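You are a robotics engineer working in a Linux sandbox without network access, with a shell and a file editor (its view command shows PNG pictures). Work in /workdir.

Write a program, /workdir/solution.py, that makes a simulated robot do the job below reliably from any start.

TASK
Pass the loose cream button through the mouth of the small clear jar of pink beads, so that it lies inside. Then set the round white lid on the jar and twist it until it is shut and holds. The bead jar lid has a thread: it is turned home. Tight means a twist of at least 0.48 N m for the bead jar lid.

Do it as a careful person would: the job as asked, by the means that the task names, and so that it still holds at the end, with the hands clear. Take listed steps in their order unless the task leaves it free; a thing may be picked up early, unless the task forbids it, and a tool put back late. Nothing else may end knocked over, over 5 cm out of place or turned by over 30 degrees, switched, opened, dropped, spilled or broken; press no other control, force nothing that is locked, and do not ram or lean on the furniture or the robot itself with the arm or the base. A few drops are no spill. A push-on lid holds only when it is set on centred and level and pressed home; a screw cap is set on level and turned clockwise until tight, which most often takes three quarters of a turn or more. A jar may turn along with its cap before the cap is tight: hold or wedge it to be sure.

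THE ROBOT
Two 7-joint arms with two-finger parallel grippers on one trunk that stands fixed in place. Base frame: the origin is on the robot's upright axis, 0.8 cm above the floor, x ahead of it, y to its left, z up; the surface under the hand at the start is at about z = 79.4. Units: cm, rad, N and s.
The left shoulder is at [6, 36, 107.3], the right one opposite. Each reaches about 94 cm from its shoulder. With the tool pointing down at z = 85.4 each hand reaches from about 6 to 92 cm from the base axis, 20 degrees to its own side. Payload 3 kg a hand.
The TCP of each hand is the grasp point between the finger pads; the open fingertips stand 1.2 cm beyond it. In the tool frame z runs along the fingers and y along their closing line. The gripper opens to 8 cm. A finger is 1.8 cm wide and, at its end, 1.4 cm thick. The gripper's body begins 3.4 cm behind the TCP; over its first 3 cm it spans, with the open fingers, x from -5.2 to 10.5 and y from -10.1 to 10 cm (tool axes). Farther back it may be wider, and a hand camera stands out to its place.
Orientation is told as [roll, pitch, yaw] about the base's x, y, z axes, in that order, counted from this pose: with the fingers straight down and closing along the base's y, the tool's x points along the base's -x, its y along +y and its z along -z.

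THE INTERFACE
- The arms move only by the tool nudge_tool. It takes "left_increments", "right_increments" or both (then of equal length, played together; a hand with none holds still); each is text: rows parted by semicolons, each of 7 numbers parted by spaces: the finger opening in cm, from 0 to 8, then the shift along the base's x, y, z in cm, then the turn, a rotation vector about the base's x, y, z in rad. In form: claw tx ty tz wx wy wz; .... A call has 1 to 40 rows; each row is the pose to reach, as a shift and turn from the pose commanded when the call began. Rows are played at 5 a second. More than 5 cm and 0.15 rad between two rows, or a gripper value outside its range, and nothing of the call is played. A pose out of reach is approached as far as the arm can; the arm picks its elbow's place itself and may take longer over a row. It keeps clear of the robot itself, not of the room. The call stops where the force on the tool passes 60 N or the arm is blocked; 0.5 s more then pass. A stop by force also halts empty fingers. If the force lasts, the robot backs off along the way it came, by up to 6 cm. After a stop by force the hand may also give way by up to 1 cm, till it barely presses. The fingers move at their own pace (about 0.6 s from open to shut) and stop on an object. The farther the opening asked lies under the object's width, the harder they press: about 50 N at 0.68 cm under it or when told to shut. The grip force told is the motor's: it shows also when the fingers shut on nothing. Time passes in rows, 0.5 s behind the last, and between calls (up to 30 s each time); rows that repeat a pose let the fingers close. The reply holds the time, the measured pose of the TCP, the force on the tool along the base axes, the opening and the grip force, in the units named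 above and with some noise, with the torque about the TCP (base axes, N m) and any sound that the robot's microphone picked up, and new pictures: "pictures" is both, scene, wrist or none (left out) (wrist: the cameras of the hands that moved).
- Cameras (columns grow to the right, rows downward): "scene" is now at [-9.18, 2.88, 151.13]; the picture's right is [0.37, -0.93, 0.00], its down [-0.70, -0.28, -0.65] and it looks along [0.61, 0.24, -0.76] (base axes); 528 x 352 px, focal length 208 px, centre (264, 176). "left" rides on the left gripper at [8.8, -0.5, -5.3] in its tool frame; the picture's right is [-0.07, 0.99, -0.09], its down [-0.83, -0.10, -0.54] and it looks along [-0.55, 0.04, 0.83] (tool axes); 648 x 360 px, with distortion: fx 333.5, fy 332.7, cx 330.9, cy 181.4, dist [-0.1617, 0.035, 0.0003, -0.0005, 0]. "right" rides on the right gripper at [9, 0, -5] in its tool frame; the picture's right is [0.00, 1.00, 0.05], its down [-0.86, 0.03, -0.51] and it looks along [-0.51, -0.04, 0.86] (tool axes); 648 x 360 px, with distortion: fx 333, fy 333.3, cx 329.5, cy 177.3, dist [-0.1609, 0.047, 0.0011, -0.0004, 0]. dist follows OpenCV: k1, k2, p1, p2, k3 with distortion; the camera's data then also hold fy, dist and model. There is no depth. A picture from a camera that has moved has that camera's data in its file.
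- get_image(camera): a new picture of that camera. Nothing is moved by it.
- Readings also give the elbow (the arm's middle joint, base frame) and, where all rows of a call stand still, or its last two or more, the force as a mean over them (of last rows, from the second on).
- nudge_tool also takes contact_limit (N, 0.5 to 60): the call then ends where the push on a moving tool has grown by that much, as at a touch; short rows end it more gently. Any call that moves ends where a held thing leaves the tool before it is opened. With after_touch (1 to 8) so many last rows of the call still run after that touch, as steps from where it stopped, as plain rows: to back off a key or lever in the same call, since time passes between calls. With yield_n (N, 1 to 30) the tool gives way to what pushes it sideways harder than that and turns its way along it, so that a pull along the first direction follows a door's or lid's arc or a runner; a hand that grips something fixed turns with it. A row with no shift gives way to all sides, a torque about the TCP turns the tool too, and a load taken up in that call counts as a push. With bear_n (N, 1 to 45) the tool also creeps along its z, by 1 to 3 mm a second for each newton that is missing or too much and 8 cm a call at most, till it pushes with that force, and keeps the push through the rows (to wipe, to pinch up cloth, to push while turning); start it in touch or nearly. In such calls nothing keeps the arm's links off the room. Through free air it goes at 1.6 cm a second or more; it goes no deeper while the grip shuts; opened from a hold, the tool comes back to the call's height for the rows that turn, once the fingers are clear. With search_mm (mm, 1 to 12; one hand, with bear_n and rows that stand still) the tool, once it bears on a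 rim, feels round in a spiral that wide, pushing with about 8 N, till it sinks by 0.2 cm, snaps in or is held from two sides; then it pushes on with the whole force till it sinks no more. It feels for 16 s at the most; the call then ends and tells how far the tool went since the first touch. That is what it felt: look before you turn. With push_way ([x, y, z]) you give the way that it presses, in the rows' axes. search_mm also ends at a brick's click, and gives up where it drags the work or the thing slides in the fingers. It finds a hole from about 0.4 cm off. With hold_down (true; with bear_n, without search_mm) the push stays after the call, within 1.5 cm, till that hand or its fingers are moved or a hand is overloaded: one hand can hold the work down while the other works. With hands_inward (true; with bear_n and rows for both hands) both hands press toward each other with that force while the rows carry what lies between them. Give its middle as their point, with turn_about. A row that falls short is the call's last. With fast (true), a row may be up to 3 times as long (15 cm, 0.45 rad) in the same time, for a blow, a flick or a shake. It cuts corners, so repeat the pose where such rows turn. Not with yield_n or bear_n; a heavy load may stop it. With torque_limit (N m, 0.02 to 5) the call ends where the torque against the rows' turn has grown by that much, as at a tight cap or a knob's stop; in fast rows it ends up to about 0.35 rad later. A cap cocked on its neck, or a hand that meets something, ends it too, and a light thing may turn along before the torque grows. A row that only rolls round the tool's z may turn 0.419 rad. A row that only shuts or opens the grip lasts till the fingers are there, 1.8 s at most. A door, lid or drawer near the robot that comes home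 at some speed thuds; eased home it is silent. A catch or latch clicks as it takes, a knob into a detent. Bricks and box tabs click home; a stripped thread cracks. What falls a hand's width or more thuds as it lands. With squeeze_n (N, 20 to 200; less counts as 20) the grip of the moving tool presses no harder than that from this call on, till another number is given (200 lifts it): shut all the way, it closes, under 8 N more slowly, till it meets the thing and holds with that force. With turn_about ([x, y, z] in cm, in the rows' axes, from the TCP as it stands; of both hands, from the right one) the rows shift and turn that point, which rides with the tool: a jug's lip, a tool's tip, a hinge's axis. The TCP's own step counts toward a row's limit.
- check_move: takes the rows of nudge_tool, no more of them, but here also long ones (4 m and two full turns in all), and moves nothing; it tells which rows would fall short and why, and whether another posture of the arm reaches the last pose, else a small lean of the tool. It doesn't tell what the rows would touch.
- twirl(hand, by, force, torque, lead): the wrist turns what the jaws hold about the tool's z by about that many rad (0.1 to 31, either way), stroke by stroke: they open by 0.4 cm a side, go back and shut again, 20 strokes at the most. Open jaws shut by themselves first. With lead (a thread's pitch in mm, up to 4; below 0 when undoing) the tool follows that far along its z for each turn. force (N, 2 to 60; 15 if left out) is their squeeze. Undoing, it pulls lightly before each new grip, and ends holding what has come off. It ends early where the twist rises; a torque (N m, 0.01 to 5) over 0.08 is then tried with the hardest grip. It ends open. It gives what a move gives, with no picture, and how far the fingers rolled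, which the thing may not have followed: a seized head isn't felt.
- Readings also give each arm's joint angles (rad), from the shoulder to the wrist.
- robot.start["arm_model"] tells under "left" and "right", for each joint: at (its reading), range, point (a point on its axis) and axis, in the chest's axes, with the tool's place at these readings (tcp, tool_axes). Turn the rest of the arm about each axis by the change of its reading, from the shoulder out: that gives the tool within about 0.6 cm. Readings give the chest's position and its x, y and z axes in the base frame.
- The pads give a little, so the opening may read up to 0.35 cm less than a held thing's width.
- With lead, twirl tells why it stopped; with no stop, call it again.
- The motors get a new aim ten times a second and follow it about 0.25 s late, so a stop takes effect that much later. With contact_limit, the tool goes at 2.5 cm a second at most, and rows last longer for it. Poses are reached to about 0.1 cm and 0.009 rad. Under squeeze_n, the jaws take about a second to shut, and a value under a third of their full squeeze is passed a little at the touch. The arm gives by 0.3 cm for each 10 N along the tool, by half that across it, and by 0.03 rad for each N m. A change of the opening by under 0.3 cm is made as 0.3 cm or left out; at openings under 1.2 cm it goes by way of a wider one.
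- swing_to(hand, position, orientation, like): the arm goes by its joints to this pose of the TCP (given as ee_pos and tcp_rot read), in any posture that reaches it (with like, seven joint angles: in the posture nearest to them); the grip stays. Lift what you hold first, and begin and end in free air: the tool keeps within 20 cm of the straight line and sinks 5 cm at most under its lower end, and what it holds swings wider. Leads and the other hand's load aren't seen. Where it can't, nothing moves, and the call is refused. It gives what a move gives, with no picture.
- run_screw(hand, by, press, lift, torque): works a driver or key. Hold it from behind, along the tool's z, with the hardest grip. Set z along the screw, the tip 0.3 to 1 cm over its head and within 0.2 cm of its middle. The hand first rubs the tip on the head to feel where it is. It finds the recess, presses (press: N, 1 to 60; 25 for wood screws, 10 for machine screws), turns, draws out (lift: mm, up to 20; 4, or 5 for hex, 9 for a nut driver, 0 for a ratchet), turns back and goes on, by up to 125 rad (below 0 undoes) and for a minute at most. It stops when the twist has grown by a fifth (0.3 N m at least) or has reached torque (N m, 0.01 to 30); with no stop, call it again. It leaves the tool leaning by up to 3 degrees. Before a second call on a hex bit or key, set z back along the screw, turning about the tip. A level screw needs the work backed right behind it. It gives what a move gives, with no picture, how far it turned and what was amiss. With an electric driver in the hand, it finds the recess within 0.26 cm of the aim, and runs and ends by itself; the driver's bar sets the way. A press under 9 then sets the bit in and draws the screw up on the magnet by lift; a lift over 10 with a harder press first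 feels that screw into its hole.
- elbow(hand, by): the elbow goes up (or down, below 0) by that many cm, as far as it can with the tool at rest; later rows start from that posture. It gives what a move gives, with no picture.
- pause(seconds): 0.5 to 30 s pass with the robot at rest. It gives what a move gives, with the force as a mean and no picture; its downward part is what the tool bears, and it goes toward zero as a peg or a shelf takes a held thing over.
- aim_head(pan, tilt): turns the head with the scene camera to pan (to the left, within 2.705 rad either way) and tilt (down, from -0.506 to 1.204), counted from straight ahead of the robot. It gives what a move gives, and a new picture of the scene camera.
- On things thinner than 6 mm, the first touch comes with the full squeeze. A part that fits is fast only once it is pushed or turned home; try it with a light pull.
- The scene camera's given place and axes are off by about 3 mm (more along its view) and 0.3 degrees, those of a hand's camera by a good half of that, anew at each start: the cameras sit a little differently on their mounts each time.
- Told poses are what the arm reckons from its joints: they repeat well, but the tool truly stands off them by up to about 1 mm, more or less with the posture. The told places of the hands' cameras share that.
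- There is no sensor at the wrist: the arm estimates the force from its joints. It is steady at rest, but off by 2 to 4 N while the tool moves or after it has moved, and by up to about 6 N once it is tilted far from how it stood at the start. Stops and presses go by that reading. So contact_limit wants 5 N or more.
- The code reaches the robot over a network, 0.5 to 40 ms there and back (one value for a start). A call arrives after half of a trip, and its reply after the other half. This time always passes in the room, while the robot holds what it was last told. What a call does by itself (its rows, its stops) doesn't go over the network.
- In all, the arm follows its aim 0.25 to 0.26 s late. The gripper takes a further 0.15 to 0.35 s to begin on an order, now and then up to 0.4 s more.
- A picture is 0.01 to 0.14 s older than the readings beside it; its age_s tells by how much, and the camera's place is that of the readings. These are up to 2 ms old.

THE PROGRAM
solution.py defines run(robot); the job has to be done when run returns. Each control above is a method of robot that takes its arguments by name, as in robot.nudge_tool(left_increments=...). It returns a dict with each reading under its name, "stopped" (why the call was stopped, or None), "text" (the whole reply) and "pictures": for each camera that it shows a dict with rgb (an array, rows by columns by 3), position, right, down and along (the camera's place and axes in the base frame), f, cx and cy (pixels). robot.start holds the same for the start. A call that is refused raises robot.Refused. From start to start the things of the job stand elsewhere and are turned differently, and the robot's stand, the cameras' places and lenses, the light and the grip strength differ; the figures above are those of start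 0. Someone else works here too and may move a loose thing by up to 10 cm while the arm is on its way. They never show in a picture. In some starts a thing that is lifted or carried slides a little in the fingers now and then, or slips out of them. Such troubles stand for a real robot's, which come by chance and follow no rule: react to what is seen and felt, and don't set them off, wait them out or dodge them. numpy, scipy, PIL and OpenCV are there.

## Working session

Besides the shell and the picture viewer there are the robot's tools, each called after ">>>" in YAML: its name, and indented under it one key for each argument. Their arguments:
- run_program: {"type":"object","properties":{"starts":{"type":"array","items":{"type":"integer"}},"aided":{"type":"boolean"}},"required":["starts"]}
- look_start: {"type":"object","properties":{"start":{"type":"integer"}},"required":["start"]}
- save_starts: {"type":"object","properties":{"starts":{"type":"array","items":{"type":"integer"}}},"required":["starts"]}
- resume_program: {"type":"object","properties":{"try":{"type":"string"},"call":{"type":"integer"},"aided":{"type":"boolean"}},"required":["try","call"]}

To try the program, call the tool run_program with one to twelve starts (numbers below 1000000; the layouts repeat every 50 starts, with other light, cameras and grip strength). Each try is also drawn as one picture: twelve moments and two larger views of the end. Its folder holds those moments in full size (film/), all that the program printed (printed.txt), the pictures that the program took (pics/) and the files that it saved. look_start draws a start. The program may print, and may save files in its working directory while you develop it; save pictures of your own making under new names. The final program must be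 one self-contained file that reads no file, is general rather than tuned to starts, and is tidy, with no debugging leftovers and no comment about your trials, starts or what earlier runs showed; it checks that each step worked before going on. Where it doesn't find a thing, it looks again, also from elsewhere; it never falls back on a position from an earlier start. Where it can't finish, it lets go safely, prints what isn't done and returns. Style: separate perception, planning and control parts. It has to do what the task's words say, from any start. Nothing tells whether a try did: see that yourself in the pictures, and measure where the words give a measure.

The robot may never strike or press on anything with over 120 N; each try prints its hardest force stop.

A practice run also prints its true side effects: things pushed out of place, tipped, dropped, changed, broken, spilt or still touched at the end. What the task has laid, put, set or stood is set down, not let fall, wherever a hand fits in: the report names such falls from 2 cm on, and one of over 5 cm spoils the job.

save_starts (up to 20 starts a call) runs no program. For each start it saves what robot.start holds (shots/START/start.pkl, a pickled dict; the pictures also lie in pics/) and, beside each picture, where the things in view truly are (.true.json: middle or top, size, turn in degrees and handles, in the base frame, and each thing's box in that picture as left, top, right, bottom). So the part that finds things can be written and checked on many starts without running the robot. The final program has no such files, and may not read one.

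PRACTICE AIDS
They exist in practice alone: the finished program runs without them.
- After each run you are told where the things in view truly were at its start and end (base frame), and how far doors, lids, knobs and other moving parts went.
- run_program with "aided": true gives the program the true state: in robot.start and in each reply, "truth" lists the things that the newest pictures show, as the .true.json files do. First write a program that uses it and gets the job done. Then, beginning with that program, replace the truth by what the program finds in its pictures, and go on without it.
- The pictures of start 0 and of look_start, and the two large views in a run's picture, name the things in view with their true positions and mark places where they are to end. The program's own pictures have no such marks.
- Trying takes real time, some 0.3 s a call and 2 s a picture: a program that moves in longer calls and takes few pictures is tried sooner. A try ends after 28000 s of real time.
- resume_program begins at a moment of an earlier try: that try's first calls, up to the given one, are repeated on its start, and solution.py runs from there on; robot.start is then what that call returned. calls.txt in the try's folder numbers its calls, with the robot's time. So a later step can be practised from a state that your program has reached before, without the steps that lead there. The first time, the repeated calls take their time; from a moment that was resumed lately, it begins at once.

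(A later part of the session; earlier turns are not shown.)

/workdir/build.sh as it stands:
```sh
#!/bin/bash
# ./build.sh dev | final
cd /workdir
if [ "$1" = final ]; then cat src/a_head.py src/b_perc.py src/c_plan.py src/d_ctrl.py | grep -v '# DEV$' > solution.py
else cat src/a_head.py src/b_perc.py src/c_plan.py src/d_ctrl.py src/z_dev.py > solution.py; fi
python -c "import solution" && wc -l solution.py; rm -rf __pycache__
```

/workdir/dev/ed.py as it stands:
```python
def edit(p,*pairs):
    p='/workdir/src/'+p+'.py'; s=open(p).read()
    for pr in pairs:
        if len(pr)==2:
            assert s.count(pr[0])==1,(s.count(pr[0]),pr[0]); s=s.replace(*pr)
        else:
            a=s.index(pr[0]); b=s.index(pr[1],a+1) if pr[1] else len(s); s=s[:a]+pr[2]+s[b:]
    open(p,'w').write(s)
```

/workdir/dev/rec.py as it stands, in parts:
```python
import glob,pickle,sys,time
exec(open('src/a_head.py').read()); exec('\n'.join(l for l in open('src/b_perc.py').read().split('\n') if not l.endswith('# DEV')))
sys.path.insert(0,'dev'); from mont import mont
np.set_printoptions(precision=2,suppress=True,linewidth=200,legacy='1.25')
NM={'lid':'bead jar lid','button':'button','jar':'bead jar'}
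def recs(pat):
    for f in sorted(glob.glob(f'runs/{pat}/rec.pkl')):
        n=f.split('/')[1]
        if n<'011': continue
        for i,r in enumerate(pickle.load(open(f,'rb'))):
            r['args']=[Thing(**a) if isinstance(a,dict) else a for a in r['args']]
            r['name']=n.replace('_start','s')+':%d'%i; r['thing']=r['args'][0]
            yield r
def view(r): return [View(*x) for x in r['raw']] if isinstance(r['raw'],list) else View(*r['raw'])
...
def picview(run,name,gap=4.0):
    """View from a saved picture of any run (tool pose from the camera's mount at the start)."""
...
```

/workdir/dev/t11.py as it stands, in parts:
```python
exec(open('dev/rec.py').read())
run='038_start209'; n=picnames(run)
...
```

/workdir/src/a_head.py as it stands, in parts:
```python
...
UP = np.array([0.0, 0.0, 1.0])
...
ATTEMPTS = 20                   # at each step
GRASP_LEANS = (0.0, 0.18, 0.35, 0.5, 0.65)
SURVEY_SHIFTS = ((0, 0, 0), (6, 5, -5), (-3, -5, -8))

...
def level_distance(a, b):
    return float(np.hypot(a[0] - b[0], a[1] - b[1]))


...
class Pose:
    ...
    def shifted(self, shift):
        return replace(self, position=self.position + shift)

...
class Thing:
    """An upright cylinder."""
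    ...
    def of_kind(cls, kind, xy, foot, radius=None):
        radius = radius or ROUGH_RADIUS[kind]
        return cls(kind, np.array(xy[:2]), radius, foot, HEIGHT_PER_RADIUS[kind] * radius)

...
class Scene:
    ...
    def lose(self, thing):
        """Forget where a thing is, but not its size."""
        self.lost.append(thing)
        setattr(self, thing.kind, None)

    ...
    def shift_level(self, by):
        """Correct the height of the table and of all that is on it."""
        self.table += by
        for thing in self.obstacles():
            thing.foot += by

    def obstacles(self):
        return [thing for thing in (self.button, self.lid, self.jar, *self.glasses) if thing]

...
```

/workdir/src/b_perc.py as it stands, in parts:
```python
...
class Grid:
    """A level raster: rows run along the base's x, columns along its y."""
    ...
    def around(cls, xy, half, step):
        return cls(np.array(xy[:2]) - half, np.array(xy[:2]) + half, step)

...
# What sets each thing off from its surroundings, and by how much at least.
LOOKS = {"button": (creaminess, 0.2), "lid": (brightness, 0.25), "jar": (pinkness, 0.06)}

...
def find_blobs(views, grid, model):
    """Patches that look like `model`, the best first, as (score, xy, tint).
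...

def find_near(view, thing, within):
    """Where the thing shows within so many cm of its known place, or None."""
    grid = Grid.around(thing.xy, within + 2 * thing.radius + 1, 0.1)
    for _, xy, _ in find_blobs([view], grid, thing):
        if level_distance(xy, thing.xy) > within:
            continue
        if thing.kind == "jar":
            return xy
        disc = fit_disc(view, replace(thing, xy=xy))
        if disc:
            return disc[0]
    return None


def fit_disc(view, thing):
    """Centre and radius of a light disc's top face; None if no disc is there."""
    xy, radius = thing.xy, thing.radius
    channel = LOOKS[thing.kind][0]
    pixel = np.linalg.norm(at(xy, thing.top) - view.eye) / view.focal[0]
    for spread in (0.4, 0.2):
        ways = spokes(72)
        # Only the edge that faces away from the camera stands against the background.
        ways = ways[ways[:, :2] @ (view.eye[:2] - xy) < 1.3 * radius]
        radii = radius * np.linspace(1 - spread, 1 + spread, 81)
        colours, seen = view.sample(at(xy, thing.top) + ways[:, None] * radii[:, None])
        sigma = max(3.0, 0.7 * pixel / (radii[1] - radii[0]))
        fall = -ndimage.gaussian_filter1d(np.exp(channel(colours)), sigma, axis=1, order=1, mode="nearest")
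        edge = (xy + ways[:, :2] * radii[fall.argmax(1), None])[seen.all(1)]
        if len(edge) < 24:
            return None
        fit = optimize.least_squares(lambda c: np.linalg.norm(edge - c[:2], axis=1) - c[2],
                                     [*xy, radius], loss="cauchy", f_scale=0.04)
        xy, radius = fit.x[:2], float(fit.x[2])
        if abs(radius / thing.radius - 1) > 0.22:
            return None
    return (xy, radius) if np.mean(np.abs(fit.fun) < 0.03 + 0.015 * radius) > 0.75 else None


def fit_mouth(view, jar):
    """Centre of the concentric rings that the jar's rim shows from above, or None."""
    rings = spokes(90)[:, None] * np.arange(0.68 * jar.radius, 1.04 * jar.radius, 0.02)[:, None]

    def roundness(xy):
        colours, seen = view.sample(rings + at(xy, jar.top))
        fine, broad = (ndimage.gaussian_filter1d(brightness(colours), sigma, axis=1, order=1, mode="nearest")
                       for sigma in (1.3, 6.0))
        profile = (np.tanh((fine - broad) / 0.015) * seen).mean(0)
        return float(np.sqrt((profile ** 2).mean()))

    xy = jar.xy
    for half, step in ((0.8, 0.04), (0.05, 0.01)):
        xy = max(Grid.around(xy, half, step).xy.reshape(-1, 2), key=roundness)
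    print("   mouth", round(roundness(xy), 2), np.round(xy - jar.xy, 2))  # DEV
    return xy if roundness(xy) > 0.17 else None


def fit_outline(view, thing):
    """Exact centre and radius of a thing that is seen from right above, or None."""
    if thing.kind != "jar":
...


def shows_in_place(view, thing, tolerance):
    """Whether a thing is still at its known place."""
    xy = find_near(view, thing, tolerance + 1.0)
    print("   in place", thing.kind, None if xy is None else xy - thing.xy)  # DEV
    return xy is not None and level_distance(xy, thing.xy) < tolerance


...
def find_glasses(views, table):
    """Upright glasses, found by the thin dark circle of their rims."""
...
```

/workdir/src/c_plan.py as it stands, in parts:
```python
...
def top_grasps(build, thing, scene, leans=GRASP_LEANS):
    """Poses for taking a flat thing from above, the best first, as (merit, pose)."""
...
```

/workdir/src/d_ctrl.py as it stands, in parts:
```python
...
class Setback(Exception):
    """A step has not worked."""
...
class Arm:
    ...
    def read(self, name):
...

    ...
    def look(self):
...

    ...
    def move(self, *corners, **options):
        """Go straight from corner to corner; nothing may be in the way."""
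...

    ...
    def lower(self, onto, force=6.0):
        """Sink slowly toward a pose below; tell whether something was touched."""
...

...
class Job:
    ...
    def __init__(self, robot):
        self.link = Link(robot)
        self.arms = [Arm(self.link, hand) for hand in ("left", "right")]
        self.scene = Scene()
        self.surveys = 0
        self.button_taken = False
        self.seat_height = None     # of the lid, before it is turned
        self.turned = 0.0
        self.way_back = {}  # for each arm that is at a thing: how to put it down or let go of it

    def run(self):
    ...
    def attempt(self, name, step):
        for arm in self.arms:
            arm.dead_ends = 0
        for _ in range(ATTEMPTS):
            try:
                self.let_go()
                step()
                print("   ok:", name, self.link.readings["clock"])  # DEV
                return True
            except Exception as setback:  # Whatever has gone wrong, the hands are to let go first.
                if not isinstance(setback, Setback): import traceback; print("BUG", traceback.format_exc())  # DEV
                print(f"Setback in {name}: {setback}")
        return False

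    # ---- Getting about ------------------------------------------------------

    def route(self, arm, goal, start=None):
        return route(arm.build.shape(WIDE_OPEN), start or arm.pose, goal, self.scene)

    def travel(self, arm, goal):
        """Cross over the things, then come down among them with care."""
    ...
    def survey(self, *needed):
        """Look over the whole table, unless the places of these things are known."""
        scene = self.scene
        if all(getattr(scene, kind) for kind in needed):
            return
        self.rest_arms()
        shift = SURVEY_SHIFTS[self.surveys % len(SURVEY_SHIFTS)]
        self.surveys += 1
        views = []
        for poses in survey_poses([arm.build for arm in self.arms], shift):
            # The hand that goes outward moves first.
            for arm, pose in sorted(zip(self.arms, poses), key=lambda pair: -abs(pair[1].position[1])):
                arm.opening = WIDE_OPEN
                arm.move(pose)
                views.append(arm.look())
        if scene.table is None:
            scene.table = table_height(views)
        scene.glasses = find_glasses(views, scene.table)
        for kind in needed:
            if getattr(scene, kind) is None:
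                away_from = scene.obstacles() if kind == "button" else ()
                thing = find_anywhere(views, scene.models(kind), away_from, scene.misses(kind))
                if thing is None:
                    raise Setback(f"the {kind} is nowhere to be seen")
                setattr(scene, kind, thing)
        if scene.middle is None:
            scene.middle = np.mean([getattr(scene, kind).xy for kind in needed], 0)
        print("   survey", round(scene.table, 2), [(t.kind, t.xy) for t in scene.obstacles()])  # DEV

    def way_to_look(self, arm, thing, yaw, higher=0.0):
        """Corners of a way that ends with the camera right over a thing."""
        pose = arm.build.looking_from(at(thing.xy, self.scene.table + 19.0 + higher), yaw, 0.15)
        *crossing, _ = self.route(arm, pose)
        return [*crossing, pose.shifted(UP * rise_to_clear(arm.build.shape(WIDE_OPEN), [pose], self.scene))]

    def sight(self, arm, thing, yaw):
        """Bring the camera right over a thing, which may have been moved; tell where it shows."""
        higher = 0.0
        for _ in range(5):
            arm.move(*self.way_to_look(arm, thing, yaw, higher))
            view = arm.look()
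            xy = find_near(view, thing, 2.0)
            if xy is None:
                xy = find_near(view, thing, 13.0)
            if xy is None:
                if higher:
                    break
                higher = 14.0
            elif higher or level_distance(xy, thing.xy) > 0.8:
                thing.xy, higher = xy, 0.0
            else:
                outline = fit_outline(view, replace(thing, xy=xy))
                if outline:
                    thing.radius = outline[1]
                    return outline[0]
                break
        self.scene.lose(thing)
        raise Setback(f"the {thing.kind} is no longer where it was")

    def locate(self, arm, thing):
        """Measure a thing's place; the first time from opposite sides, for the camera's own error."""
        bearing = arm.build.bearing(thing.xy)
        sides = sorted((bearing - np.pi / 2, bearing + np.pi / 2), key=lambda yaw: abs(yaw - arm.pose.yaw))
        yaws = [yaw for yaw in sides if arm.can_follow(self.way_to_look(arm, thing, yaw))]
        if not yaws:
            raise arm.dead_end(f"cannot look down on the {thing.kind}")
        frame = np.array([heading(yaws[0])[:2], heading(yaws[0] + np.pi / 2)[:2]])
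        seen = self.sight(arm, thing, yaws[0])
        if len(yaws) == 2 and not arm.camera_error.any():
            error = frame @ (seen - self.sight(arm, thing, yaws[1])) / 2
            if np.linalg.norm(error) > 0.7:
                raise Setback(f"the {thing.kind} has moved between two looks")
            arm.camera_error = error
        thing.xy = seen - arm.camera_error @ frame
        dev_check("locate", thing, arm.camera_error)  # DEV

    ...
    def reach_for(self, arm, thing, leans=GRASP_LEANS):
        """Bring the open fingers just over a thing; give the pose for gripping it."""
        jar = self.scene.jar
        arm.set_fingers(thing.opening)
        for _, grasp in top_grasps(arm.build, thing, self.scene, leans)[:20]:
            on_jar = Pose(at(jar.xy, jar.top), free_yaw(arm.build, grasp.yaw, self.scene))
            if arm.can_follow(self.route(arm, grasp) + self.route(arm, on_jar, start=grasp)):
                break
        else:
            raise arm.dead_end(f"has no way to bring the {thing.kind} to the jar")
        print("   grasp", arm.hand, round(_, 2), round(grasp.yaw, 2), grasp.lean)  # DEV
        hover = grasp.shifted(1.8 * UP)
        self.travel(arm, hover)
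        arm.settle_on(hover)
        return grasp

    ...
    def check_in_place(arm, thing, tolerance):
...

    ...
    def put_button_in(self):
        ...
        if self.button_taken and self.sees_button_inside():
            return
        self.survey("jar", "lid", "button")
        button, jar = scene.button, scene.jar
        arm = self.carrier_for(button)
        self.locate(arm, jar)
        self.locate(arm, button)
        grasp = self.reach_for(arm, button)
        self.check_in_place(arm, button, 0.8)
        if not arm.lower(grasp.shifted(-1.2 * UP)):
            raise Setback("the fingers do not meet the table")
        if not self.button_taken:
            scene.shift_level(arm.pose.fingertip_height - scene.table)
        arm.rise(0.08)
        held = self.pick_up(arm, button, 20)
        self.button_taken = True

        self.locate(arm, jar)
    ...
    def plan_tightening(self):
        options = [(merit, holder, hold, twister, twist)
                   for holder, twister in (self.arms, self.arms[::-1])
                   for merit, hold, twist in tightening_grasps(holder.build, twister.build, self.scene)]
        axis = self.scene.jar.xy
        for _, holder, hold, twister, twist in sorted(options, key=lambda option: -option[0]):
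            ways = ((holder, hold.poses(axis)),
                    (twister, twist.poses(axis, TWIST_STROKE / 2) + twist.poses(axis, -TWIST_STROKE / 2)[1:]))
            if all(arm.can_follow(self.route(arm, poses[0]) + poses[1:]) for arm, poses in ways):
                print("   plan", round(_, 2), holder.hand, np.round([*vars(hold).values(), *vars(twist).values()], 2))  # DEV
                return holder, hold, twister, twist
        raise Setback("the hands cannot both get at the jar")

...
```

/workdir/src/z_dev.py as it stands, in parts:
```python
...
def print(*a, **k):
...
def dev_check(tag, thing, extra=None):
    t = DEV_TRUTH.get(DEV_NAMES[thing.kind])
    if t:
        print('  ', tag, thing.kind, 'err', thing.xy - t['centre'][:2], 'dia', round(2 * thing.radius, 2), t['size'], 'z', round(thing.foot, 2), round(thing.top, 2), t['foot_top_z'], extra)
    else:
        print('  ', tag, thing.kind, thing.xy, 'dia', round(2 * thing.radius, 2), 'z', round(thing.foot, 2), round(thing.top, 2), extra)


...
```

```bash
cd /workdir
cat > dev/t12.py <<'E'
exec(open('dev/rec.py').read())
import inspect,re
src=open('src/b_perc.py').read()
f=src[src.index('def fit_disc'):src.index('def fit_mouth')].replace('def fit_disc','def disc_q')
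f=re.sub(r'return \(xy, radius\) if (.*) > 0.\d+ else None',r'return \1',f); exec(f)
LOOKS={k:(c,0.01) for k,(c,l) in LOOKS.items()}
rows={}
for pat in ('02[1-9]*','03*'):
  for r in recs(pat):
    t=r['thing']
    if r['f'] not in('find_near','shows_in_place') or not isinstance(t,Thing): continue
    tr=r['truth'].get(NM[t.kind])
    if not tr or level_distance(tr['centre'],t.xy)>0.9 or abs(tr['foot_top_z'][0]-t.foot)>1 or tr.get('tilt',0)>10: continue
    v=view(r)
    bl=[s for s,xy,_ in find_blobs([v],Grid.around(t.xy,3+2*t.radius,0.1),t) if level_distance(xy,t.xy)<2]
    q=disc_q(v,t) if t.kind!='jar' else 1
    key=(r['f'],t.kind,'onjar' if t.kind=='lid' and tr['centre'][2]>r['truth']['bead jar']['centre'][2] else '')
    rows.setdefault(key,[]).append((max(bl,default=0),q or 0,r['name']))
for k,v in rows.items():
    print(k,len(v),'median',np.median([x[0] for x in v]).round(2))
    print('   blob',[(round(a,2),n) for a,b,n in sorted(v)[:6]])
    if k[1]!='jar': print('   disc',[(round(b,2),n) for a,b,n in sorted(v,key=lambda x:x[1])[:6]])
E
time python dev/t12.py
```

```text
('find_near', 'jar', '') 335 median 0.51
   blob [(0.32, '023s103:45'), (0.32, '035s135:38'), (0.33, '035s126:21'), (0.33, '028s50:13'), (0.34, '021s4:19'), (0.35, '028s50:21')]
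('find_near', 'button', '') 74 median 0.92
   blob [(0.53, '035s123:7'), (0.54, '022s14:7'), (0.56, '023s14:7'), (0.58, '031s123:7'), (0.61, '023s7:7'), (0.66, '023s14:14')]
   disc [(0.94, '035s123:7'), (0.99, '021s2:23'), (0.99, '021s6:7'), (1.0, '021s2:7'), (1.0, '021s2:14'), (1.0, '021s3:7')]
('shows_in_place', 'button', '') 61 median 1.02
   blob [(0.39, '022s1:9'), (0.53, '021s3:29'), (0.62, '021s2:25'), (0.63, '035s128:9'), (0.71, '023s103:31'), (0.77, '023s103:41')]
   disc [(0, '022s17:9'), (0, '026s11:9'), (0, '026s9:9'), (0, '029s55:18'), (0, '029s59:9'), (0, '029s61:16')]
('shows_in_place', 'jar', '') 412 median 0.31
   blob [(0.18, '029s58:49'), (0.19, '029s58:48'), (0.19, '035s126:24'), (0.19, '029s58:45'), (0.19, '022s1:21'), (0.2, '029s58:47')]
('find_near', 'lid', '') 108 median 1.04
   blob [(0.65, '037s169:21'), (0.69, '022s30:23'), (0.76, '035s132:15'), (0.79, '035s132:17'), (0.8, '026s9:16'), (0.83, '037s157:30')]
   disc [(1.0, '021s2:32'), (1.0, '021s2:34'), (1.0, '021s3:36'), (1.0, '021s4:16'), (1.0, '021s6:25'), (1.0, '021s6:27')]
('shows_in_place', 'lid', '') 60 median 1.1
   blob [(0.75, '031s115:23'), (0.85, '037s169:29'), (0.87, '026s12:42'), (0.91, '035s132:22'), (0.92, '022s17:18'), (0.92, '028s50:20')]
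   disc [(0, '026s12:42'), (0, '029s58:31'), (0, '029s58:43'), (0, '035s135:40'), (0, '035s135:86'), (0.98, '023s19:20')]
('find_near', 'lid', 'onjar') 109 median 0.99
   blob [(0.4, '022s13:22'), (0.42, '022s13:24'), (0.58, '028s50:24'), (0.59, '037s169:33'), (0.64, '035s132:26'), (0.64, '035s132:24')]
   disc [(1.0, '021s2:40'), (1.0, '021s2:42'), (1.0, '021s2:44'), (1.0, '021s3:42'), (1.0, '021s3:44'), (1.0, '021s4:22')]
('shows_in_place', 'lid', 'onjar') 96 median 0.98
   blob [(0.45, '021s2:46'), (0.45, '035s126:30'), (0.46, '037s162:42'), (0.51, '021s2:47'), (0.54, '035s132:29'), (0.55, '022s13:26')]
   disc [(0.64, '029s59:38'), (0.65, '029s59:35'), (0.65, '029s59:47'), (0.67, '029s59:44'), (0.69, '029s59:41'), (0.71, '029s59:50')]
real	0m32.998s
user	0m28.446s
sys	0m2.208s
```

```bash
cd /workdir && python - <<'E'
exec(open('/workdir/dev/ed.py').read())
edit('a_head',("SURVEY_SHIFTS = ","LOOK_HEIGHTS = (19.0, 26.0, 33.0)   # of a camera above the table; the lowest that will do is used\nSURVEY_SHIFTS = "),
('''        """Correct the height of the table and of all that is on it."""
        self.table += by
        for thing in self.obstacles():
            thing.foot += by
''','''        """Correct the height of the table and of the things whose height is reckoned from it."""
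        self.table += by
        for thing in (self.button, self.lid, self.jar):
            thing.foot += by
'''))
edit('b_perc',('"lid": (brightness, 0.25)','"lid": (brightness, 0.12)'),
("    for _, xy, _ in find_blobs([view], grid, thing):\n        if level_distance(xy, thing.xy) > within:","def fit_disc",'''    places = [xy for _, xy, _ in find_blobs([view], grid, thing) if level_distance(xy, thing.xy) < within]
    if thing.kind == "jar":
        return places[0] if places else None
    for xy in (*places, thing.xy):  # In the hand's shadow a disc may show by its edge only.
        disc = fit_disc(view, replace(thing, xy=xy))
        if disc:
            return disc[0]
    return None


'''))
edit('d_ctrl',
("        self.surveys = 0\n","        self.surveys = 0\n        self.setbacks = 0           # in the present step\n"),
("        self.way_back = {}  # for each arm that is at a thing: how to put it down or let go of it\n","        self.way_back = {}          # for each arm that is at a thing: how to put it down or let go of it\n"),
("        for _ in range(ATTEMPTS):\n","        self.setbacks = 0\n        while self.setbacks < ATTEMPTS:\n"),
('''                print(f"Setback in {name}: {setback}")
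        return False
''','''                print(f"Setback in {name}: {setback}")
                self.setbacks += 1
        return False

    def in_turn(self, options):
        """The options in their order of merit; after repeated setbacks others come first."""
        skip = (0, 0, 5, 10)[self.setbacks % 4] % max(len(options), 1)
        return options[skip:] + options[:skip]
'''),
("        scene.glasses = find_glasses(views, scene.table)\n",
'''        scene.glasses = [glass for glass in find_glasses(views, scene.table)
                         if not scene.jar or level_distance(glass.xy, scene.jar.xy) > glass.radius]
'''),
("    def way_to_look(self, arm, thing, yaw, higher=0.0):","    def way_to_look(self, arm, thing, yaw, height=LOOK_HEIGHTS[0]):"),
("self.scene.table + 19.0 + higher)","self.scene.table + height)"),
("        higher = 0.0\n","        self.scene.lose(thing)\n        raise Setback(f\"the {thing.kind} is no longer",'''        heights, recentred = list(LOOK_HEIGHTS), 0
        while heights and recentred < 4:
            arm.move(*self.way_to_look(arm, thing, yaw, heights.pop(0)))
            view = arm.look()
            xy = find_near(view, thing, 2.0)
            if xy is None:
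                xy = find_near(view, thing, 13.0)
            if xy is None:
                continue
            if level_distance(xy, thing.xy) > 0.8:
                thing.xy, heights, recentred = xy, list(LOOK_HEIGHTS), recentred + 1
            elif outline := fit_outline(view, replace(thing, xy=xy)):
                xy, thing.radius = outline
                return xy
'''),
("        yaws = [yaw for yaw in sides if","        yaws = [yaw for yaw in self.in_turn(sides) if"),
("in top_grasps(arm.build, thing, self.scene, leans)[:20]:","in self.in_turn(top_grasps(arm.build, thing, self.scene, leans)[:20]):"),
('''        self.check_in_place(arm, button, 0.8)
        if not arm.lower(grasp.shifted(-1.2 * UP)):''','''        # Until the table has been touched its height is rough, and so is a place that is seen at a slant.
        self.check_in_place(arm, button, 0.8 if self.button_taken else 2.0)
        if not arm.lower(grasp.shifted(-2.5 * UP)):'''),
("in sorted(options, key=lambda option: -option[0]):\n            ways","in self.in_turn(sorted(options, key=lambda option: -option[0])):\n            ways"),
)
E
./build.sh dev; cat > dev/t11.py <<'E'
exec(open('dev/rec.py').read())
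for k in ('147_left','150_left','154_left','132_left','136_left'):
    v=picview('038_start213',k,0.5); b=Thing.of_kind('lid',(62.5,0.1),87.9,2.75)
    print(k,v.eye,find_near(v,b,2),[(round(s,2),xy) for s,xy,_ in find_blobs([v],Grid.around(b.xy,8,0.1),b)],fit_disc(v,b))
v=picview('038_start209','087_left',3.8)
for z in (70.66,71.3,69.2): print(shows_in_place(v,Thing.of_kind('button',(59.1,45.3),z,0.97*(88.9-z)/19),2.0))
E
python dev/t11.py; sed -n 24,46p src/a_head.py
```

```text
1588 solution.py
147_left [ 62.51   0.13 101.  ] [62.32  0.09] [(0.17, array([62.15, -0.  ]))] (array([62.32,  0.09]), 2.8468736210612877)
150_left [ 62.37   0.13 114.63] [62.23  0.12] [(0.76, array([62.01,  0.08]))] (array([62.23,  0.12]), 2.8322146414951126)
154_left [ 62.26   0.08 100.93] [62.32  0.07] [(0.18, array([62.15, -0.09]))] (array([62.32,  0.07]), 2.8494872253327057)
132_left [59.63  8.3  94.68] None [] None
136_left [59.64  8.3  94.68] None [] None
True
True
True
FINGERS_DOWN = np.diag([-1.0, 1.0, -1.0])
FINGERTIP = 1.2                 # beyond the TCP
PAD_HALF_WIDTH = 0.9
WIDE_OPEN = 8.0
WORK_AREA = ((12.0, -75.0), (88.0, 75.0))
BARE_STRIP = (6.0, 28.0)        # half the depth and width of the table's bare part
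CROSSING_HEIGHT = 9.5           # above the table; clears the jar wherever it stands
LID_GRIP_DEPTH = 0.9            # of the fingertips below the lid's top
PAD_GIVE = 0.13                 # a held thing is this much wider than the opening reads
NECK_DEPTH = 0.23               # of its radius: a centred lid sinks this far over the neck unturned
SEATED_DEPTH = 0.165            # of its radius: a lid that is cocked on the rim lies less deep
SEATING_PLAY = 0.13             # between the spots at which the lid is tried on the neck
TURN_HOME = 4.4                 # nearly three quarters of a turn; the rest is done with the jar held
TWIST_STROKE = 0.36             # turn of the tightening hand in one grip
TWIST_ENOUGH = 0.6              # the 0.48 N m asked for, and the error of the reading
TWIST_AIM = 0.75
ATTEMPTS = 20                   # at each step
GRASP_LEANS = (0.0, 0.18, 0.35, 0.5, 0.65)
LOOK_HEIGHTS = (19.0, 26.0, 33.0)   # of a camera above the table; the lowest that will do is used
SURVEY_SHIFTS = ((0, 0, 0), (6, 5, -5), (-3, -5, -8))

# Rough radii, used until a thing has been measured.
ROUGH_RADIUS = {"button": 1.1, "lid": 2.65, "jar": 2.65}
```

```bash
cd /workdir && python - <<'E'
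exec(open('/workdir/dev/ed.py').read())
edit('a_head',("GRASP_LEANS = (0.0, 0.18, 0.35, 0.5, 0.65)\nLOOK_HEIGHTS = (19.0, 26.0, 33.0)   # of a camera above the table; the lowest that will do is used\n",
"LOOK_HEIGHTS = (19, 26, 33)     # of a camera above the table; the lowest that will do is used\nGRASP_LEANS = (0.0, 0.18, 0.35, 0.5, 0.65)\n"))
edit('d_ctrl',('''        scene.glasses = [glass for glass in find_glasses(views, scene.table)
                         if not scene.jar or level_distance(glass.xy, scene.jar.xy) > glass.radius]
''',"        scene.glasses = find_glasses(views, scene.table)\n"),
("        if scene.middle is None:\n","        scene.glasses = [glass for glass in scene.glasses if level_distance(glass.xy, scene.jar.xy) > glass.radius]\n        if scene.middle is None:\n"))
E
./build.sh dev
```

```text
1588 solution.py
```

>>> run_program:
  starts: [209,213,218,219,220,222,225,227,230,233]
  aided: true

```text
start 209: the program ran to its end; ended at 1018 s after 808 calls; force stops 0; side effects: none; picture: runs/039_start209/film.png
truly, at the start (base frame, cm): button middle [59.7, 35.4, 70.0], turned -92.0 degrees; bead jar top [53.9, 1.4, 70.3], turned -145.0 degrees; bead jar middle [53.9, 1.4, 72.9], turned -145.0 degrees; bead jar lid middle [53.4, -11.4, 70.4], turned -86.0 degrees; round greeting stamp middle [78.0, -34.6, 70.6], turned 96.0 degrees; stamp positioner lid middle [77.8, -36.1, 70.9], turned to -0.0 degrees (shut 0.0, open 174.0); stamp positioner middle [78.5, -36.0, 70.4], turned -84.0 degrees; tumbler middle [49.0, 53.0, 74.5], turned -179.0 degrees; garden stamp case middle [72.1, 41.6, 70.4], turned -83.0 degrees; grid paper pad middle [79.8, 5.6, 70.3], turned -84.0 degrees; month stamp case spine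 middle [87.9, -2.2, 71.1], turned to -0.0 degrees (shut 0.0, open 90.0); garden stamp case spine middle [71.2, 48.7, 70.2], turned to 90.0 degrees (shut 0.0, open 90.0); red ink pad lid middle [76.0, -50.9, 71.3], turned to -0.0 degrees (shut 0.0, open 118.0)
truly, at the end (base frame, cm): button middle [54.9, 34.3, 70.9], turned 153.0 degrees; bead jar top [53.9, 1.4, 70.3], turned -145.0 degrees; bead jar middle [53.9, 1.4, 72.9], turned -145.0 degrees
truly, parts that move: stamp positioner lid turns from 0 (shut) to 174 (open) degrees: -0 at the start, -0 to -0 on the way, -0 at the end; month stamp case spine turns from 0 (shut) to 90 (open) degrees: -0 at the start, -0 to -0 on the way, -0 at the end; garden stamp case spine turns from 0 (shut) to 90 (open) degrees: 90 at the start, 90 to 90 on the way, 90 at the end; red ink pad lid turns from 0 (shut) to 118 (open) degrees: -0 at the start, -0 to -0 on the way, -0 at the end; tea stamp case lid turns from 0 (shut) to 90 (open) degrees: -0 at the start, -0 to -0 on the way, -0 at the end; tea stamp case sleeve turns from 0 (shut) to 5 (open) degrees: -0 at the start, -0 to -0 on the way, -0 at the end; tea stamp case spine turns from 0 (shut) to 90 (open) degrees: -0 at the start, -0 to -0 on the way, -0 at the end; month stamp case lid turns from 0 (shut) to 90 (open) degrees: -0 at the start, -0 to -0 on the way, -0 at the end
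Setback in putting the button into the jar: the button does not show where the hand expects it
   !! 112.7 ['heard: thud', 'stopped in row 13 (left hand): the held thing left the tool; the commanded pose is now the measured one']
Setback in putting the button into the jar: stopped in row 13 (left hand): the held thing left the tool; the commanded pose is now the measured one
Setback in putting the button into the jar: the button is no longer where it was
Setback in putting the button into the jar: the button is nowhere to be seen
Setback in putting the button into the jar: the button is nowhere to be seen
Setback in putting the button into the jar: the button is nowhere to be seen
Setback in putting the button into the jar: the button is nowhere to be seen
Setback in putting the button into the jar: the button is no longer where it was
Setback in putting the button into the jar: the button is nowhere to be seen
Setback in putting the button into the jar: the button is nowhere to be seen
Setback in putting the button into the jar: the button is no longer where it was
Setback in putting the button into the jar: the button is no longer where it was
Setback in putting the button into the jar: the button is nowhere to be seen
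Setback in putting the button into the jar: the button is nowhere to be seen
Setback in putting the button into the jar: the button is no longer where it was
Setback in putting the button into the jar: the button is nowhere to be seen
Setback in putting the button into the jar: the button is nowhere to be seen
Setback in putting the button into the jar: the button is no longer where it was
Setback in putting the button into the jar: the button is nowhere to be seen
Setback in putting the button into the jar: the button is no longer where it was
Not done: putting the button into the jar, setting the lid on the jar, turning the lid home, tightening the lid

start 213: the program ran to its end; ended at 311 s after 229 calls; force stops 0; side effects: none; picture: runs/039_start213/film.png
truly, at the start (base frame, cm): button middle [46.1, -7.1, 81.8], turned 114.0 degrees; bead jar top [62.3, 0.2, 82.0], turned -89.0 degrees; bead jar middle [62.3, 0.2, 85.1], turned -89.0 degrees; tumbler middle [54.8, -27.9, 86.9], turned -56.0 degrees; bead jar lid middle [52.3, -16.4, 82.2], turned -112.0 degrees; stamp positioner lid middle [78.8, -37.3, 82.8], turned to -0.0 degrees (shut 0.0, open 174.0); round greeting stamp middle [79.1, -35.7, 82.4], turned 96.0 degrees; stamp positioner middle [79.7, -37.2, 82.2], turned -84.0 degrees; red ink pad lid middle [77.0, -54.4, 83.2], turned to -0.0 degrees (shut 0.0, open 118.0); red ink pad middle [77.1, -54.4, 82.3], turned -75.0 degrees; grid paper pad middle [80.8, 10.8, 82.0], turned -84.0 degrees
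truly, at the end (base frame, cm): button middle [62.6, -0.7, 84.9], turned 38.0 degrees; bead jar top [62.5, -0.2, 82.0], turned -101.0 degrees; bead jar middle [62.5, -0.2, 85.1], turned -101.0 degrees; tumbler middle [54.8, -27.9, 86.9], turned -56.0 degrees
truly, parts that move: stamp positioner lid turns from 0 (shut) to 174 (open) degrees: -0 at the start, -0 to -0 on the way, -0 at the end; red ink pad lid turns from 0 (shut) to 118 (open) degrees: -0 at the start, -0 to -0 on the way, -0 at the end; blue ink pad lid turns from 0 (shut) to 118 (open) degrees: -0 at the start, -0 to -0 on the way, -0 at the end; month stamp case spine turns from 0 (shut) to 90 (open) degrees: -0 at the start, -0 to -0 on the way, -0 at the end; month stamp case sleeve turns from 0 (shut) to 5 (open) degrees: 0 at the start, 0 to 0 on the way, 0 at the end; month stamp case lid turns from 0 (shut) to 90 (open) degrees: -0 at the start, -0 to -0 on the way, -0 at the end; tea stamp case lid turns from 0 (shut) to 90 (open) degrees: -0 at the start, -0 to -0 on the way, -0 at the end; tea stamp case sleeve turns from 0 (shut) to 5 (open) degrees: -0 at the start, -0 to -0 on the way, -0 at the end
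The lid is tightened with 0.87 N m.
The job is done.

start 218: the program ran to its end; ended at 445 s after 344 calls; force stops 0; side effects: none; picture: runs/039_start218/film.png
truly, at the start (base frame, cm): button middle [54.5, 32.2, 71.8], turned 86.0 degrees; bead jar top [48.5, 16.5, 72.0], turned -168.0 degrees; bead jar middle [48.5, 16.5, 74.7], turned -168.0 degrees; tumbler middle [50.7, 47.2, 76.2], turned 29.0 degrees; bead jar lid middle [58.3, -14.7, 72.2], turned -49.0 degrees
truly, at the end (base frame, cm): button middle [48.5, 16.8, 74.5], turned 154.0 degrees; bead jar top [48.7, 16.8, 72.0], turned -178.0 degrees; bead jar middle [48.7, 16.8, 74.7], turned -178.0 degrees
truly, parts that move: red ink pad lid turns from 0 (shut) to 118 (open) degrees: -0 at the start, -0 to -0 on the way, -0 at the end; garden stamp case spine turns from 0 (shut) to 90 (open) degrees: 90 at the start, 90 to 90 on the way, 90 at the end; tea stamp case spine turns from 0 (shut) to 90 (open) degrees: -0 at the start, -0 to -0 on the way, -0 at the end; tea stamp case sleeve turns from 0 (shut) to 5 (open) degrees: -0 at the start, -0 to -0 on the way, -0 at the end; tea stamp case lid turns from 0 (shut) to 90 (open) degrees: -0 at the start, -0 to -0 on the way, -0 at the end; garden stamp case sleeve turns from 0 (shut) to 5 (open) degrees: -0 at the start, -0 to -0 on the way, -0 at the end; garden stamp case lid turns from 0 (shut) to 90 (open) degrees: 90 at the start, 90 to 90 on the way, 90 at the end; stamp positioner lid turns from 0 (shut) to 174 (open) degrees: -0 at the start, -0 to -0 on the way, -0 at the end
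Setback in setting the lid on the jar: the lid does not go over the jar's neck
The lid is tightened with 0.79 N m.
The job is done.

start 219: the program ran to its end; ended at 320 s after 233 calls; force stops 0; side effects: none; picture: runs/039_start219/film.png
truly, at the start (base frame, cm): button middle [56.1, 20.5, 78.2], turned -134.0 degrees; bead jar top [49.2, -15.5, 78.4], turned -7.0 degrees; bead jar middle [49.2, -15.5, 81.4], turned -7.0 degrees; tumbler middle [59.8, 37.0, 83.0], turned -93.0 degrees; bead jar lid middle [61.1, -13.2, 78.6], turned -121.0 degrees
truly, at the end (base frame, cm): button middle [49.8, -15.5, 81.1], turned -104.0 degrees; bead jar top [49.3, -15.3, 78.4], turned -11.0 degrees; bead jar middle [49.3, -15.3, 81.4], turned -11.0 degrees
truly, parts that move: red ink pad lid turns from 0 (shut) to 118 (open) degrees: -0 at the start, -0 to -0 on the way, -0 at the end; stamp positioner lid turns from 0 (shut) to 174 (open) degrees: -0 at the start, -0 to -0 on the way, -0 at the end; month stamp case spine turns from 0 (shut) to 90 (open) degrees: -0 at the start, -0 to -0 on the way, -0 at the end; tea stamp case sleeve turns from 0 (shut) to 5 (open) degrees: -0 at the start, -0 to -0 on the way, -0 at the end; tea stamp case lid turns from 0 (shut) to 90 (open) degrees: -0 at the start, -0 to -0 on the way, -0 at the end; garden stamp case spine turns from 0 (shut) to 90 (open) degrees: 90 at the start, 90 to 90 on the way, 90 at the end; month stamp case lid turns from 0 (shut) to 90 (open) degrees: -0 at the start, -0 to -0 on the way, -0 at the end
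The lid is tightened with 0.77 N m.
The job is done.

start 220: the program ran to its end; ended at 341 s after 245 calls; force stops 0; side effects: none; picture: runs/039_start220/film.png
truly, at the start (base frame, cm): button middle [67.8, 9.9, 69.3], turned -110.0 degrees; bead jar top [60.3, 15.6, 69.5], turned 17.0 degrees; bead jar middle [60.3, 15.6, 72.1], turned 17.0 degrees; bead jar lid middle [65.2, -10.7, 69.6], turned -113.0 degrees; garden stamp case middle [77.6, 44.3, 69.6], turned -84.0 degrees; garden stamp case spine middle [76.8, 51.3, 69.4], turned to 90.0 degrees (shut 0.0, open 90.0); round greeting stamp middle [82.5, -31.5, 69.8], turned 95.0 degrees; garden stamp case sleeve middle [76.1, 58.2, 69.3], turned to -0.0 degrees (shut 0.0, open 5.0); tea stamp case spine middle [90.4, 28.4, 70.3], turned to -0.0 degrees (shut 0.0, open 90.0); stamp positioner lid middle [82.3, -32.9, 70.1], turned to -0.0 degrees (shut 0.0, open 174.0); garden stamp case lid middle [76.0, 58.6, 69.5], turned to 90.0 degrees (shut 0.0, open 90.0); stamp positioner middle [83.0, -32.8, 69.6], turned -85.0 degrees; tea stamp case sleeve middle [90.9, 22.3, 71.0], turned to -0.0 degrees (shut 0.0, open 5.0); tea stamp case lid middle [90.9, 21.8, 70.8], turned to -0.0 degrees (shut 0.0, open 90.0); tea stamp case middle [90.9, 22.2, 70.0], turned -85.0 degrees; desk mat middle [87.9, 52.2, 69.2], turned -85.0 degrees
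truly, at the end (base frame, cm): button middle [60.4, 16.0, 71.9], turned -46.0 degrees; bead jar top [60.1, 15.6, 69.5], turned 15.0 degrees; bead jar middle [60.1, 15.6, 72.1], turned 15.0 degrees
truly, parts that move: garden stamp case spine turns from 0 (shut) to 90 (open) degrees: 90 at the start, 90 to 90 on the way, 90 at the end; garden stamp case sleeve turns from 0 (shut) to 5 (open) degrees: -0 at the start, -0 to -0 on the way, -0 at the end; tea stamp case spine turns from 0 (shut) to 90 (open) degrees: -0 at the start, -0 to -0 on the way, -0 at the end; stamp positioner lid turns from 0 (shut) to 174 (open) degrees: -0 at the start, -0 to -0 on the way, -0 at the end; garden stamp case lid turns from 0 (shut) to 90 (open) degrees: 90 at the start, 90 to 90 on the way, 90 at the end; tea stamp case sleeve turns from 0 (shut) to 5 (open) degrees: -0 at the start, -0 to -0 on the way, -0 at the end; tea stamp case lid turns from 0 (shut) to 90 (open) degrees: -0 at the start, -0 to -0 on the way, -0 at the end; month stamp case spine turns from 0 (shut) to 90 (open) degrees: -0 at the start, -0 to -0 on the way, -0 at the end
   !! clings
The lid is tightened with 0.91 N m.
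The job is done.

start 222: the program ran to its end; ended at 340 s after 243 calls; force stops 0; side effects: none; picture: runs/039_start222/film.png
truly, at the start (base frame, cm): button middle [54.5, 5.0, 81.3], turned -64.0 degrees; bead jar top [54.0, 16.3, 81.5], turned 150.0 degrees; bead jar middle [54.0, 16.3, 84.6], turned 150.0 degrees; bead jar lid middle [47.8, -16.3, 81.7], turned -140.0 degrees; tumbler middle [55.9, 39.4, 86.1], turned 149.0 degrees; garden stamp case middle [75.7, 41.8, 81.7], turned -89.0 degrees; garden stamp case spine middle [75.5, 50.0, 81.4], turned to 90.0 degrees (shut 0.0, open 90.0); grid paper pad middle [80.1, -0.4, 81.5], turned -91.0 degrees; tea stamp case spine middle [88.7, 22.0, 82.5], turned to -0.0 degrees (shut 0.0, open 90.0); tea stamp case sleeve middle [88.6, 14.9, 83.3], turned to -0.0 degrees (shut 0.0, open 5.0); tea stamp case lid middle [88.6, 14.3, 83.1], turned to -0.0 degrees (shut 0.0, open 90.0); tea stamp case middle [88.6, 14.8, 82.1], turned -91.0 degrees
truly, at the end (base frame, cm): button middle [53.5, 16.3, 84.3], turned -157.0 degrees; bead jar top [54.0, 16.0, 81.5], turned 140.0 degrees; bead jar middle [54.0, 16.0, 84.6], turned 140.0 degrees; tumbler middle [55.9, 39.4, 86.1], turned 149.0 degrees
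truly, parts that move: garden stamp case spine turns from 0 (shut) to 90 (open) degrees: 90 at the start, 90 to 90 on the way, 90 at the end; tea stamp case spine turns from 0 (shut) to 90 (open) degrees: -0 at the start, -0 to -0 on the way, -0 at the end; tea stamp case sleeve turns from 0 (shut) to 5 (open) degrees: -0 at the start, -0 to -0 on the way, -0 at the end; tea stamp case lid turns from 0 (shut) to 90 (open) degrees: -0 at the start, -0 to -0 on the way, -0 at the end; stamp positioner lid turns from 0 (shut) to 174 (open) degrees: -0 at the start, -0 to -0 on the way, -0 at the end; red ink pad lid turns from 0 (shut) to 118 (open) degrees: -0 at the start, -0 to -0 on the way, -0 at the end; garden stamp case sleeve turns from 0 (shut) to 5 (open) degrees: -0 at the start, -0 to -0 on the way, -0 at the end; garden stamp case lid turns from 0 (shut) to 90 (open) degrees: 90 at the start, 90 to 90 on the way, 90 at the end
   !! clings
The lid is tightened with 0.85 N m.
The job is done.

start 225: the program ran to its end; ended at 328 s after 236 calls; force stops 0; side effects: none; picture: runs/039_start225/film.png
truly, at the start (base frame, cm): button middle [42.8, 2.2, 71.3], turned 174.0 degrees; bead jar top [52.7, 1.5, 71.5], turned 54.0 degrees; bead jar middle [52.7, 1.5, 74.2], turned 54.0 degrees; bead jar lid middle [48.6, -15.4, 71.7], turned -106.0 degrees; garden stamp case middle [77.1, 31.3, 71.7], turned -93.0 degrees; garden stamp case spine middle [77.5, 38.4, 71.4], turned to 90.0 degrees (shut 0.0, open 90.0); round greeting stamp middle [69.9, -45.4, 71.8], turned 86.0 degrees; stamp positioner lid middle [69.4, -46.7, 72.2], turned to -0.0 degrees (shut 0.0, open 174.0); stamp positioner middle [70.2, -46.8, 71.7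], turned -94.0 degrees; tea stamp case spine middle [87.3, 13.3, 72.4], turned to -0.0 degrees (shut 0.0, open 90.0); garden stamp case sleeve middle [77.8, 45.5, 71.4], turned to -0.0 degrees (shut 0.0, open 5.0); garden stamp case lid middle [77.8, 45.9, 71.6], turned to 90.0 degrees (shut 0.0, open 90.0); tea stamp case sleeve middle [86.9, 7.1, 73.1], turned to -0.0 degrees (shut 0.0, open 5.0); tea stamp case lid middle [86.8, 6.7, 72.9], turned to -0.0 degrees (shut 0.0, open 90.0); tea stamp case middle [86.9, 7.0, 72.0], turned -94.0 degrees; desk mat middle [88.6, 37.6, 71.2], turned -94.0 degrees
truly, at the end (base frame, cm): button middle [52.7, 2.1, 74.2], turned 75.0 degrees; bead jar top [52.7, 1.8, 71.5], turned 44.0 degrees; bead jar middle [52.7, 1.8, 74.2], turned 44.0 degrees
truly, parts that move: garden stamp case spine turns from 0 (shut) to 90 (open) degrees: 90 at the start, 90 to 90 on the way, 90 at the end; stamp positioner lid turns from 0 (shut) to 174 (open) degrees: -0 at the start, -0 to -0 on the way, -0 at the end; tea stamp case spine turns from 0 (shut) to 90 (open) degrees: -0 at the start, -0 to -0 on the way, -0 at the end; garden stamp case sleeve turns from 0 (shut) to 5 (open) degrees: -0 at the start, -0 to -0 on the way, -0 at the end; garden stamp case lid turns from 0 (shut) to 90 (open) degrees: 90 at the start, 90 to 90 on the way, 90 at the end; tea stamp case sleeve turns from 0 (shut) to 5 (open) degrees: -0 at the start, -0 to -0 on the way, -0 at the end; tea stamp case lid turns from 0 (shut) to 90 (open) degrees: -0 at the start, -0 to -0 on the way, -0 at the end; red ink pad lid turns from 0 (shut) to 118 (open) degrees: -0 at the start, -0 to -0 on the way, -0 at the end
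The lid is tightened with 0.92 N m.
The job is done.

start 227: the program ran to its end; ended at 330 s after 255 calls; force stops 0; side effects: none; picture: runs/039_start227/film.png
truly, at the start (base frame, cm): button middle [60.7, -18.9, 79.8], turned 35.0 degrees; bead jar top [53.5, -5.6, 80.0], turned -179.0 degrees; bead jar middle [53.5, -5.6, 83.1], turned -179.0 degrees; tumbler middle [60.9, 12.8, 84.6], turned 166.0 degrees; bead jar lid middle [57.8, -29.2, 80.2], turned -108.0 degrees; garden stamp case middle [83.8, 33.2, 80.2], turned -95.0 degrees; grid paper pad middle [84.0, -8.9, 80.0], turned -96.0 degrees; tea stamp case sleeve middle [93.9, 5.3, 81.7], turned to -0.0 degrees (shut 0.0, open 5.0); tea stamp case lid middle [93.8, 4.8, 81.5], turned to -0.0 degrees (shut 0.0, open 90.0); tea stamp case spine middle [94.7, 12.4, 81.0], turned to -0.0 degrees (shut 0.0, open 90.0)
truly, at the end (base frame, cm): button middle [53.8, -6.0, 83.0], turned -20.0 degrees; bead jar top [53.6, -5.4, 80.0], turned -179.0 degrees; bead jar middle [53.6, -5.4, 83.1], turned -179.0 degrees
truly, parts that move: tea stamp case sleeve turns from 0 (shut) to 5 (open) degrees: -0 at the start, -0 to -0 on the way, -0 at the end; tea stamp case lid turns from 0 (shut) to 90 (open) degrees: -0 at the start, -0 to -0 on the way, -0 at the end; tea stamp case spine turns from 0 (shut) to 90 (open) degrees: -0 at the start, -0 to -0 on the way, -0 at the end; stamp positioner lid turns from 0 (shut) to 174 (open) degrees: -0 at the start, -0 to -0 on the way, -0 at the end; red ink pad lid turns from 0 (shut) to 118 (open) degrees: -0 at the start, -0 to -0 on the way, -0 at the end; month stamp case spine turns from 0 (shut) to 90 (open) degrees: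 -0 at the start, -0 to -0 on the way, -0 at the end; month stamp case lid turns from 0 (shut) to 90 (open) degrees: -0 at the start, -0 to -0 on the way, -0 at the end; month stamp case sleeve turns from 0 (shut) to 5 (open) degrees: 0 at the start, 0 to 0 on the way, 0 at the end
Setback in putting the button into the jar: the button does not show where the hand expects it
The lid is tightened with 0.97 N m.
The job is done.

start 230: the program ran to its end; ended at 325 s after 236 calls; force stops 0; side effects: none; picture: runs/039_start230/film.png
truly, at the start (base frame, cm): button middle [56.9, 16.9, 82.6], turned -148.0 degrees; bead jar top [64.6, 26.4, 82.8], turned 47.0 degrees; bead jar middle [64.6, 26.4, 86.0], turned 47.0 degrees; tumbler middle [51.5, 36.5, 87.7], turned -42.0 degrees; bead jar lid middle [55.8, -10.7, 83.1], turned -141.0 degrees; grid paper pad middle [88.4, 6.2, 82.8], turned -91.0 degrees
truly, at the end (base frame, cm): bead jar top [64.7, 26.6, 82.8], turned 38.0 degrees; bead jar middle [64.7, 26.6, 86.0], turned 38.0 degrees; tumbler middle [51.5, 36.5, 87.7], turned -42.0 degrees
truly, parts that move: red ink pad lid turns from 0 (shut) to 118 (open) degrees: -0 at the start, -0 to -0 on the way, -0 at the end; stamp positioner lid turns from 0 (shut) to 174 (open) degrees: -0 at the start, -0 to -0 on the way, -0 at the end; blue ink pad lid turns from 0 (shut) to 118 (open) degrees: -0 at the start, -0 to -0 on the way, -0 at the end; garden stamp case spine turns from 0 (shut) to 90 (open) degrees: 90 at the start, 90 to 90 on the way, 90 at the end; tea stamp case sleeve turns from 0 (shut) to 5 (open) degrees: -0 at the start, -0 to -0 on the way, -0 at the end; tea stamp case lid turns from 0 (shut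) to 90 (open) degrees: -0 at the start, -0 to -0 on the way, -0 at the end; garden stamp case sleeve turns from 0 (shut) to 5 (open) degrees: -0 at the start, -0 to -0 on the way, -0 at the end; garden stamp case lid turns from 0 (shut) to 90 (open) degrees: 90 at the start, 90 to 90 on the way, 90 at the end
The lid is tightened with 0.79 N m.
The job is done.

start 233: the program ran to its end; ended at 359 s after 269 calls; force stops 0; side effects: none; picture: runs/039_start233/film.png
truly, at the start (base frame, cm): bead jar top [59.8, 17.1, 83.0], turned 47.0 degrees; bead jar middle [59.8, 17.1, 86.2], turned 47.0 degrees; bead jar lid middle [52.8, -21.9, 83.3], turned -133.0 degrees; tumbler middle [55.5, 35.6, 88.0], turned -161.0 degrees; round greeting stamp middle [66.9, -49.6, 83.4], turned 93.0 degrees; stamp positioner lid middle [66.6, -51.2, 83.8], turned to -0.0 degrees (shut 0.0, open 174.0); stamp positioner middle [67.5, -51.1, 83.2], turned -87.0 degrees; grid paper pad middle [79.1, -2.8, 83.0], turned -95.0 degrees; garden stamp case middle [78.1, 39.9, 83.2], turned -94.0 degrees; month stamp case spine middle [86.6, -13.4, 84.1], turned to -0.0 degrees (shut 0.0, open 90.0); sailboat stamp middle [86.2, -6.1, 84.4], turned 44.0 degrees; garden stamp case spine middle [78.6, 48.2, 82.9], turned to 90.0 degrees (shut 0.0, open 90.0)
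truly, at the end (base frame, cm): button middle [59.3, 17.2, 86.1], turned 160.0 degrees; bead jar top [59.7, 17.0, 83.0], turned 39.0 degrees; bead jar middle [59.7, 17.0, 86.2], turned 39.0 degrees; tumbler middle [55.5, 35.6, 88.0], turned -161.0 degrees
truly, parts that move: stamp positioner lid turns from 0 (shut) to 174 (open) degrees: -0 at the start, -0 to -0 on the way, -0 at the end; month stamp case spine turns from 0 (shut) to 90 (open) degrees: -0 at the start, -0 to -0 on the way, -0 at the end; garden stamp case spine turns from 0 (shut) to 90 (open) degrees: 90 at the start, 90 to 90 on the way, 90 at the end; red ink pad lid turns from 0 (shut) to 118 (open) degrees: -0 at the start, -0 to -0 on the way, -0 at the end; blue ink pad lid turns from 0 (shut) to 118 (open) degrees: -0 at the start, -0 to -0 on the way, -0 at the end; tea stamp case spine turns from 0 (shut) to 90 (open) degrees: -0 at the start, -0 to -0 on the way, -0 at the end; tea stamp case sleeve turns from 0 (shut) to 5 (open) degrees: -0 at the start, -0 to -0 on the way, -0 at the end; tea stamp case lid turns from 0 (shut) to 90 (open) degrees: -0 at the start, -0 to -0 on the way, -0 at the end
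   !! 82.8 ['stopped in row 14 (left hand): the held thing left the tool; the commanded pose is now the measured one']
Setback in putting the button into the jar: stopped in row 14 (left hand): the held thing left the tool; the commanded pose is now the measured one
The lid is tightened with 0.77 N m.
The job is done.
```

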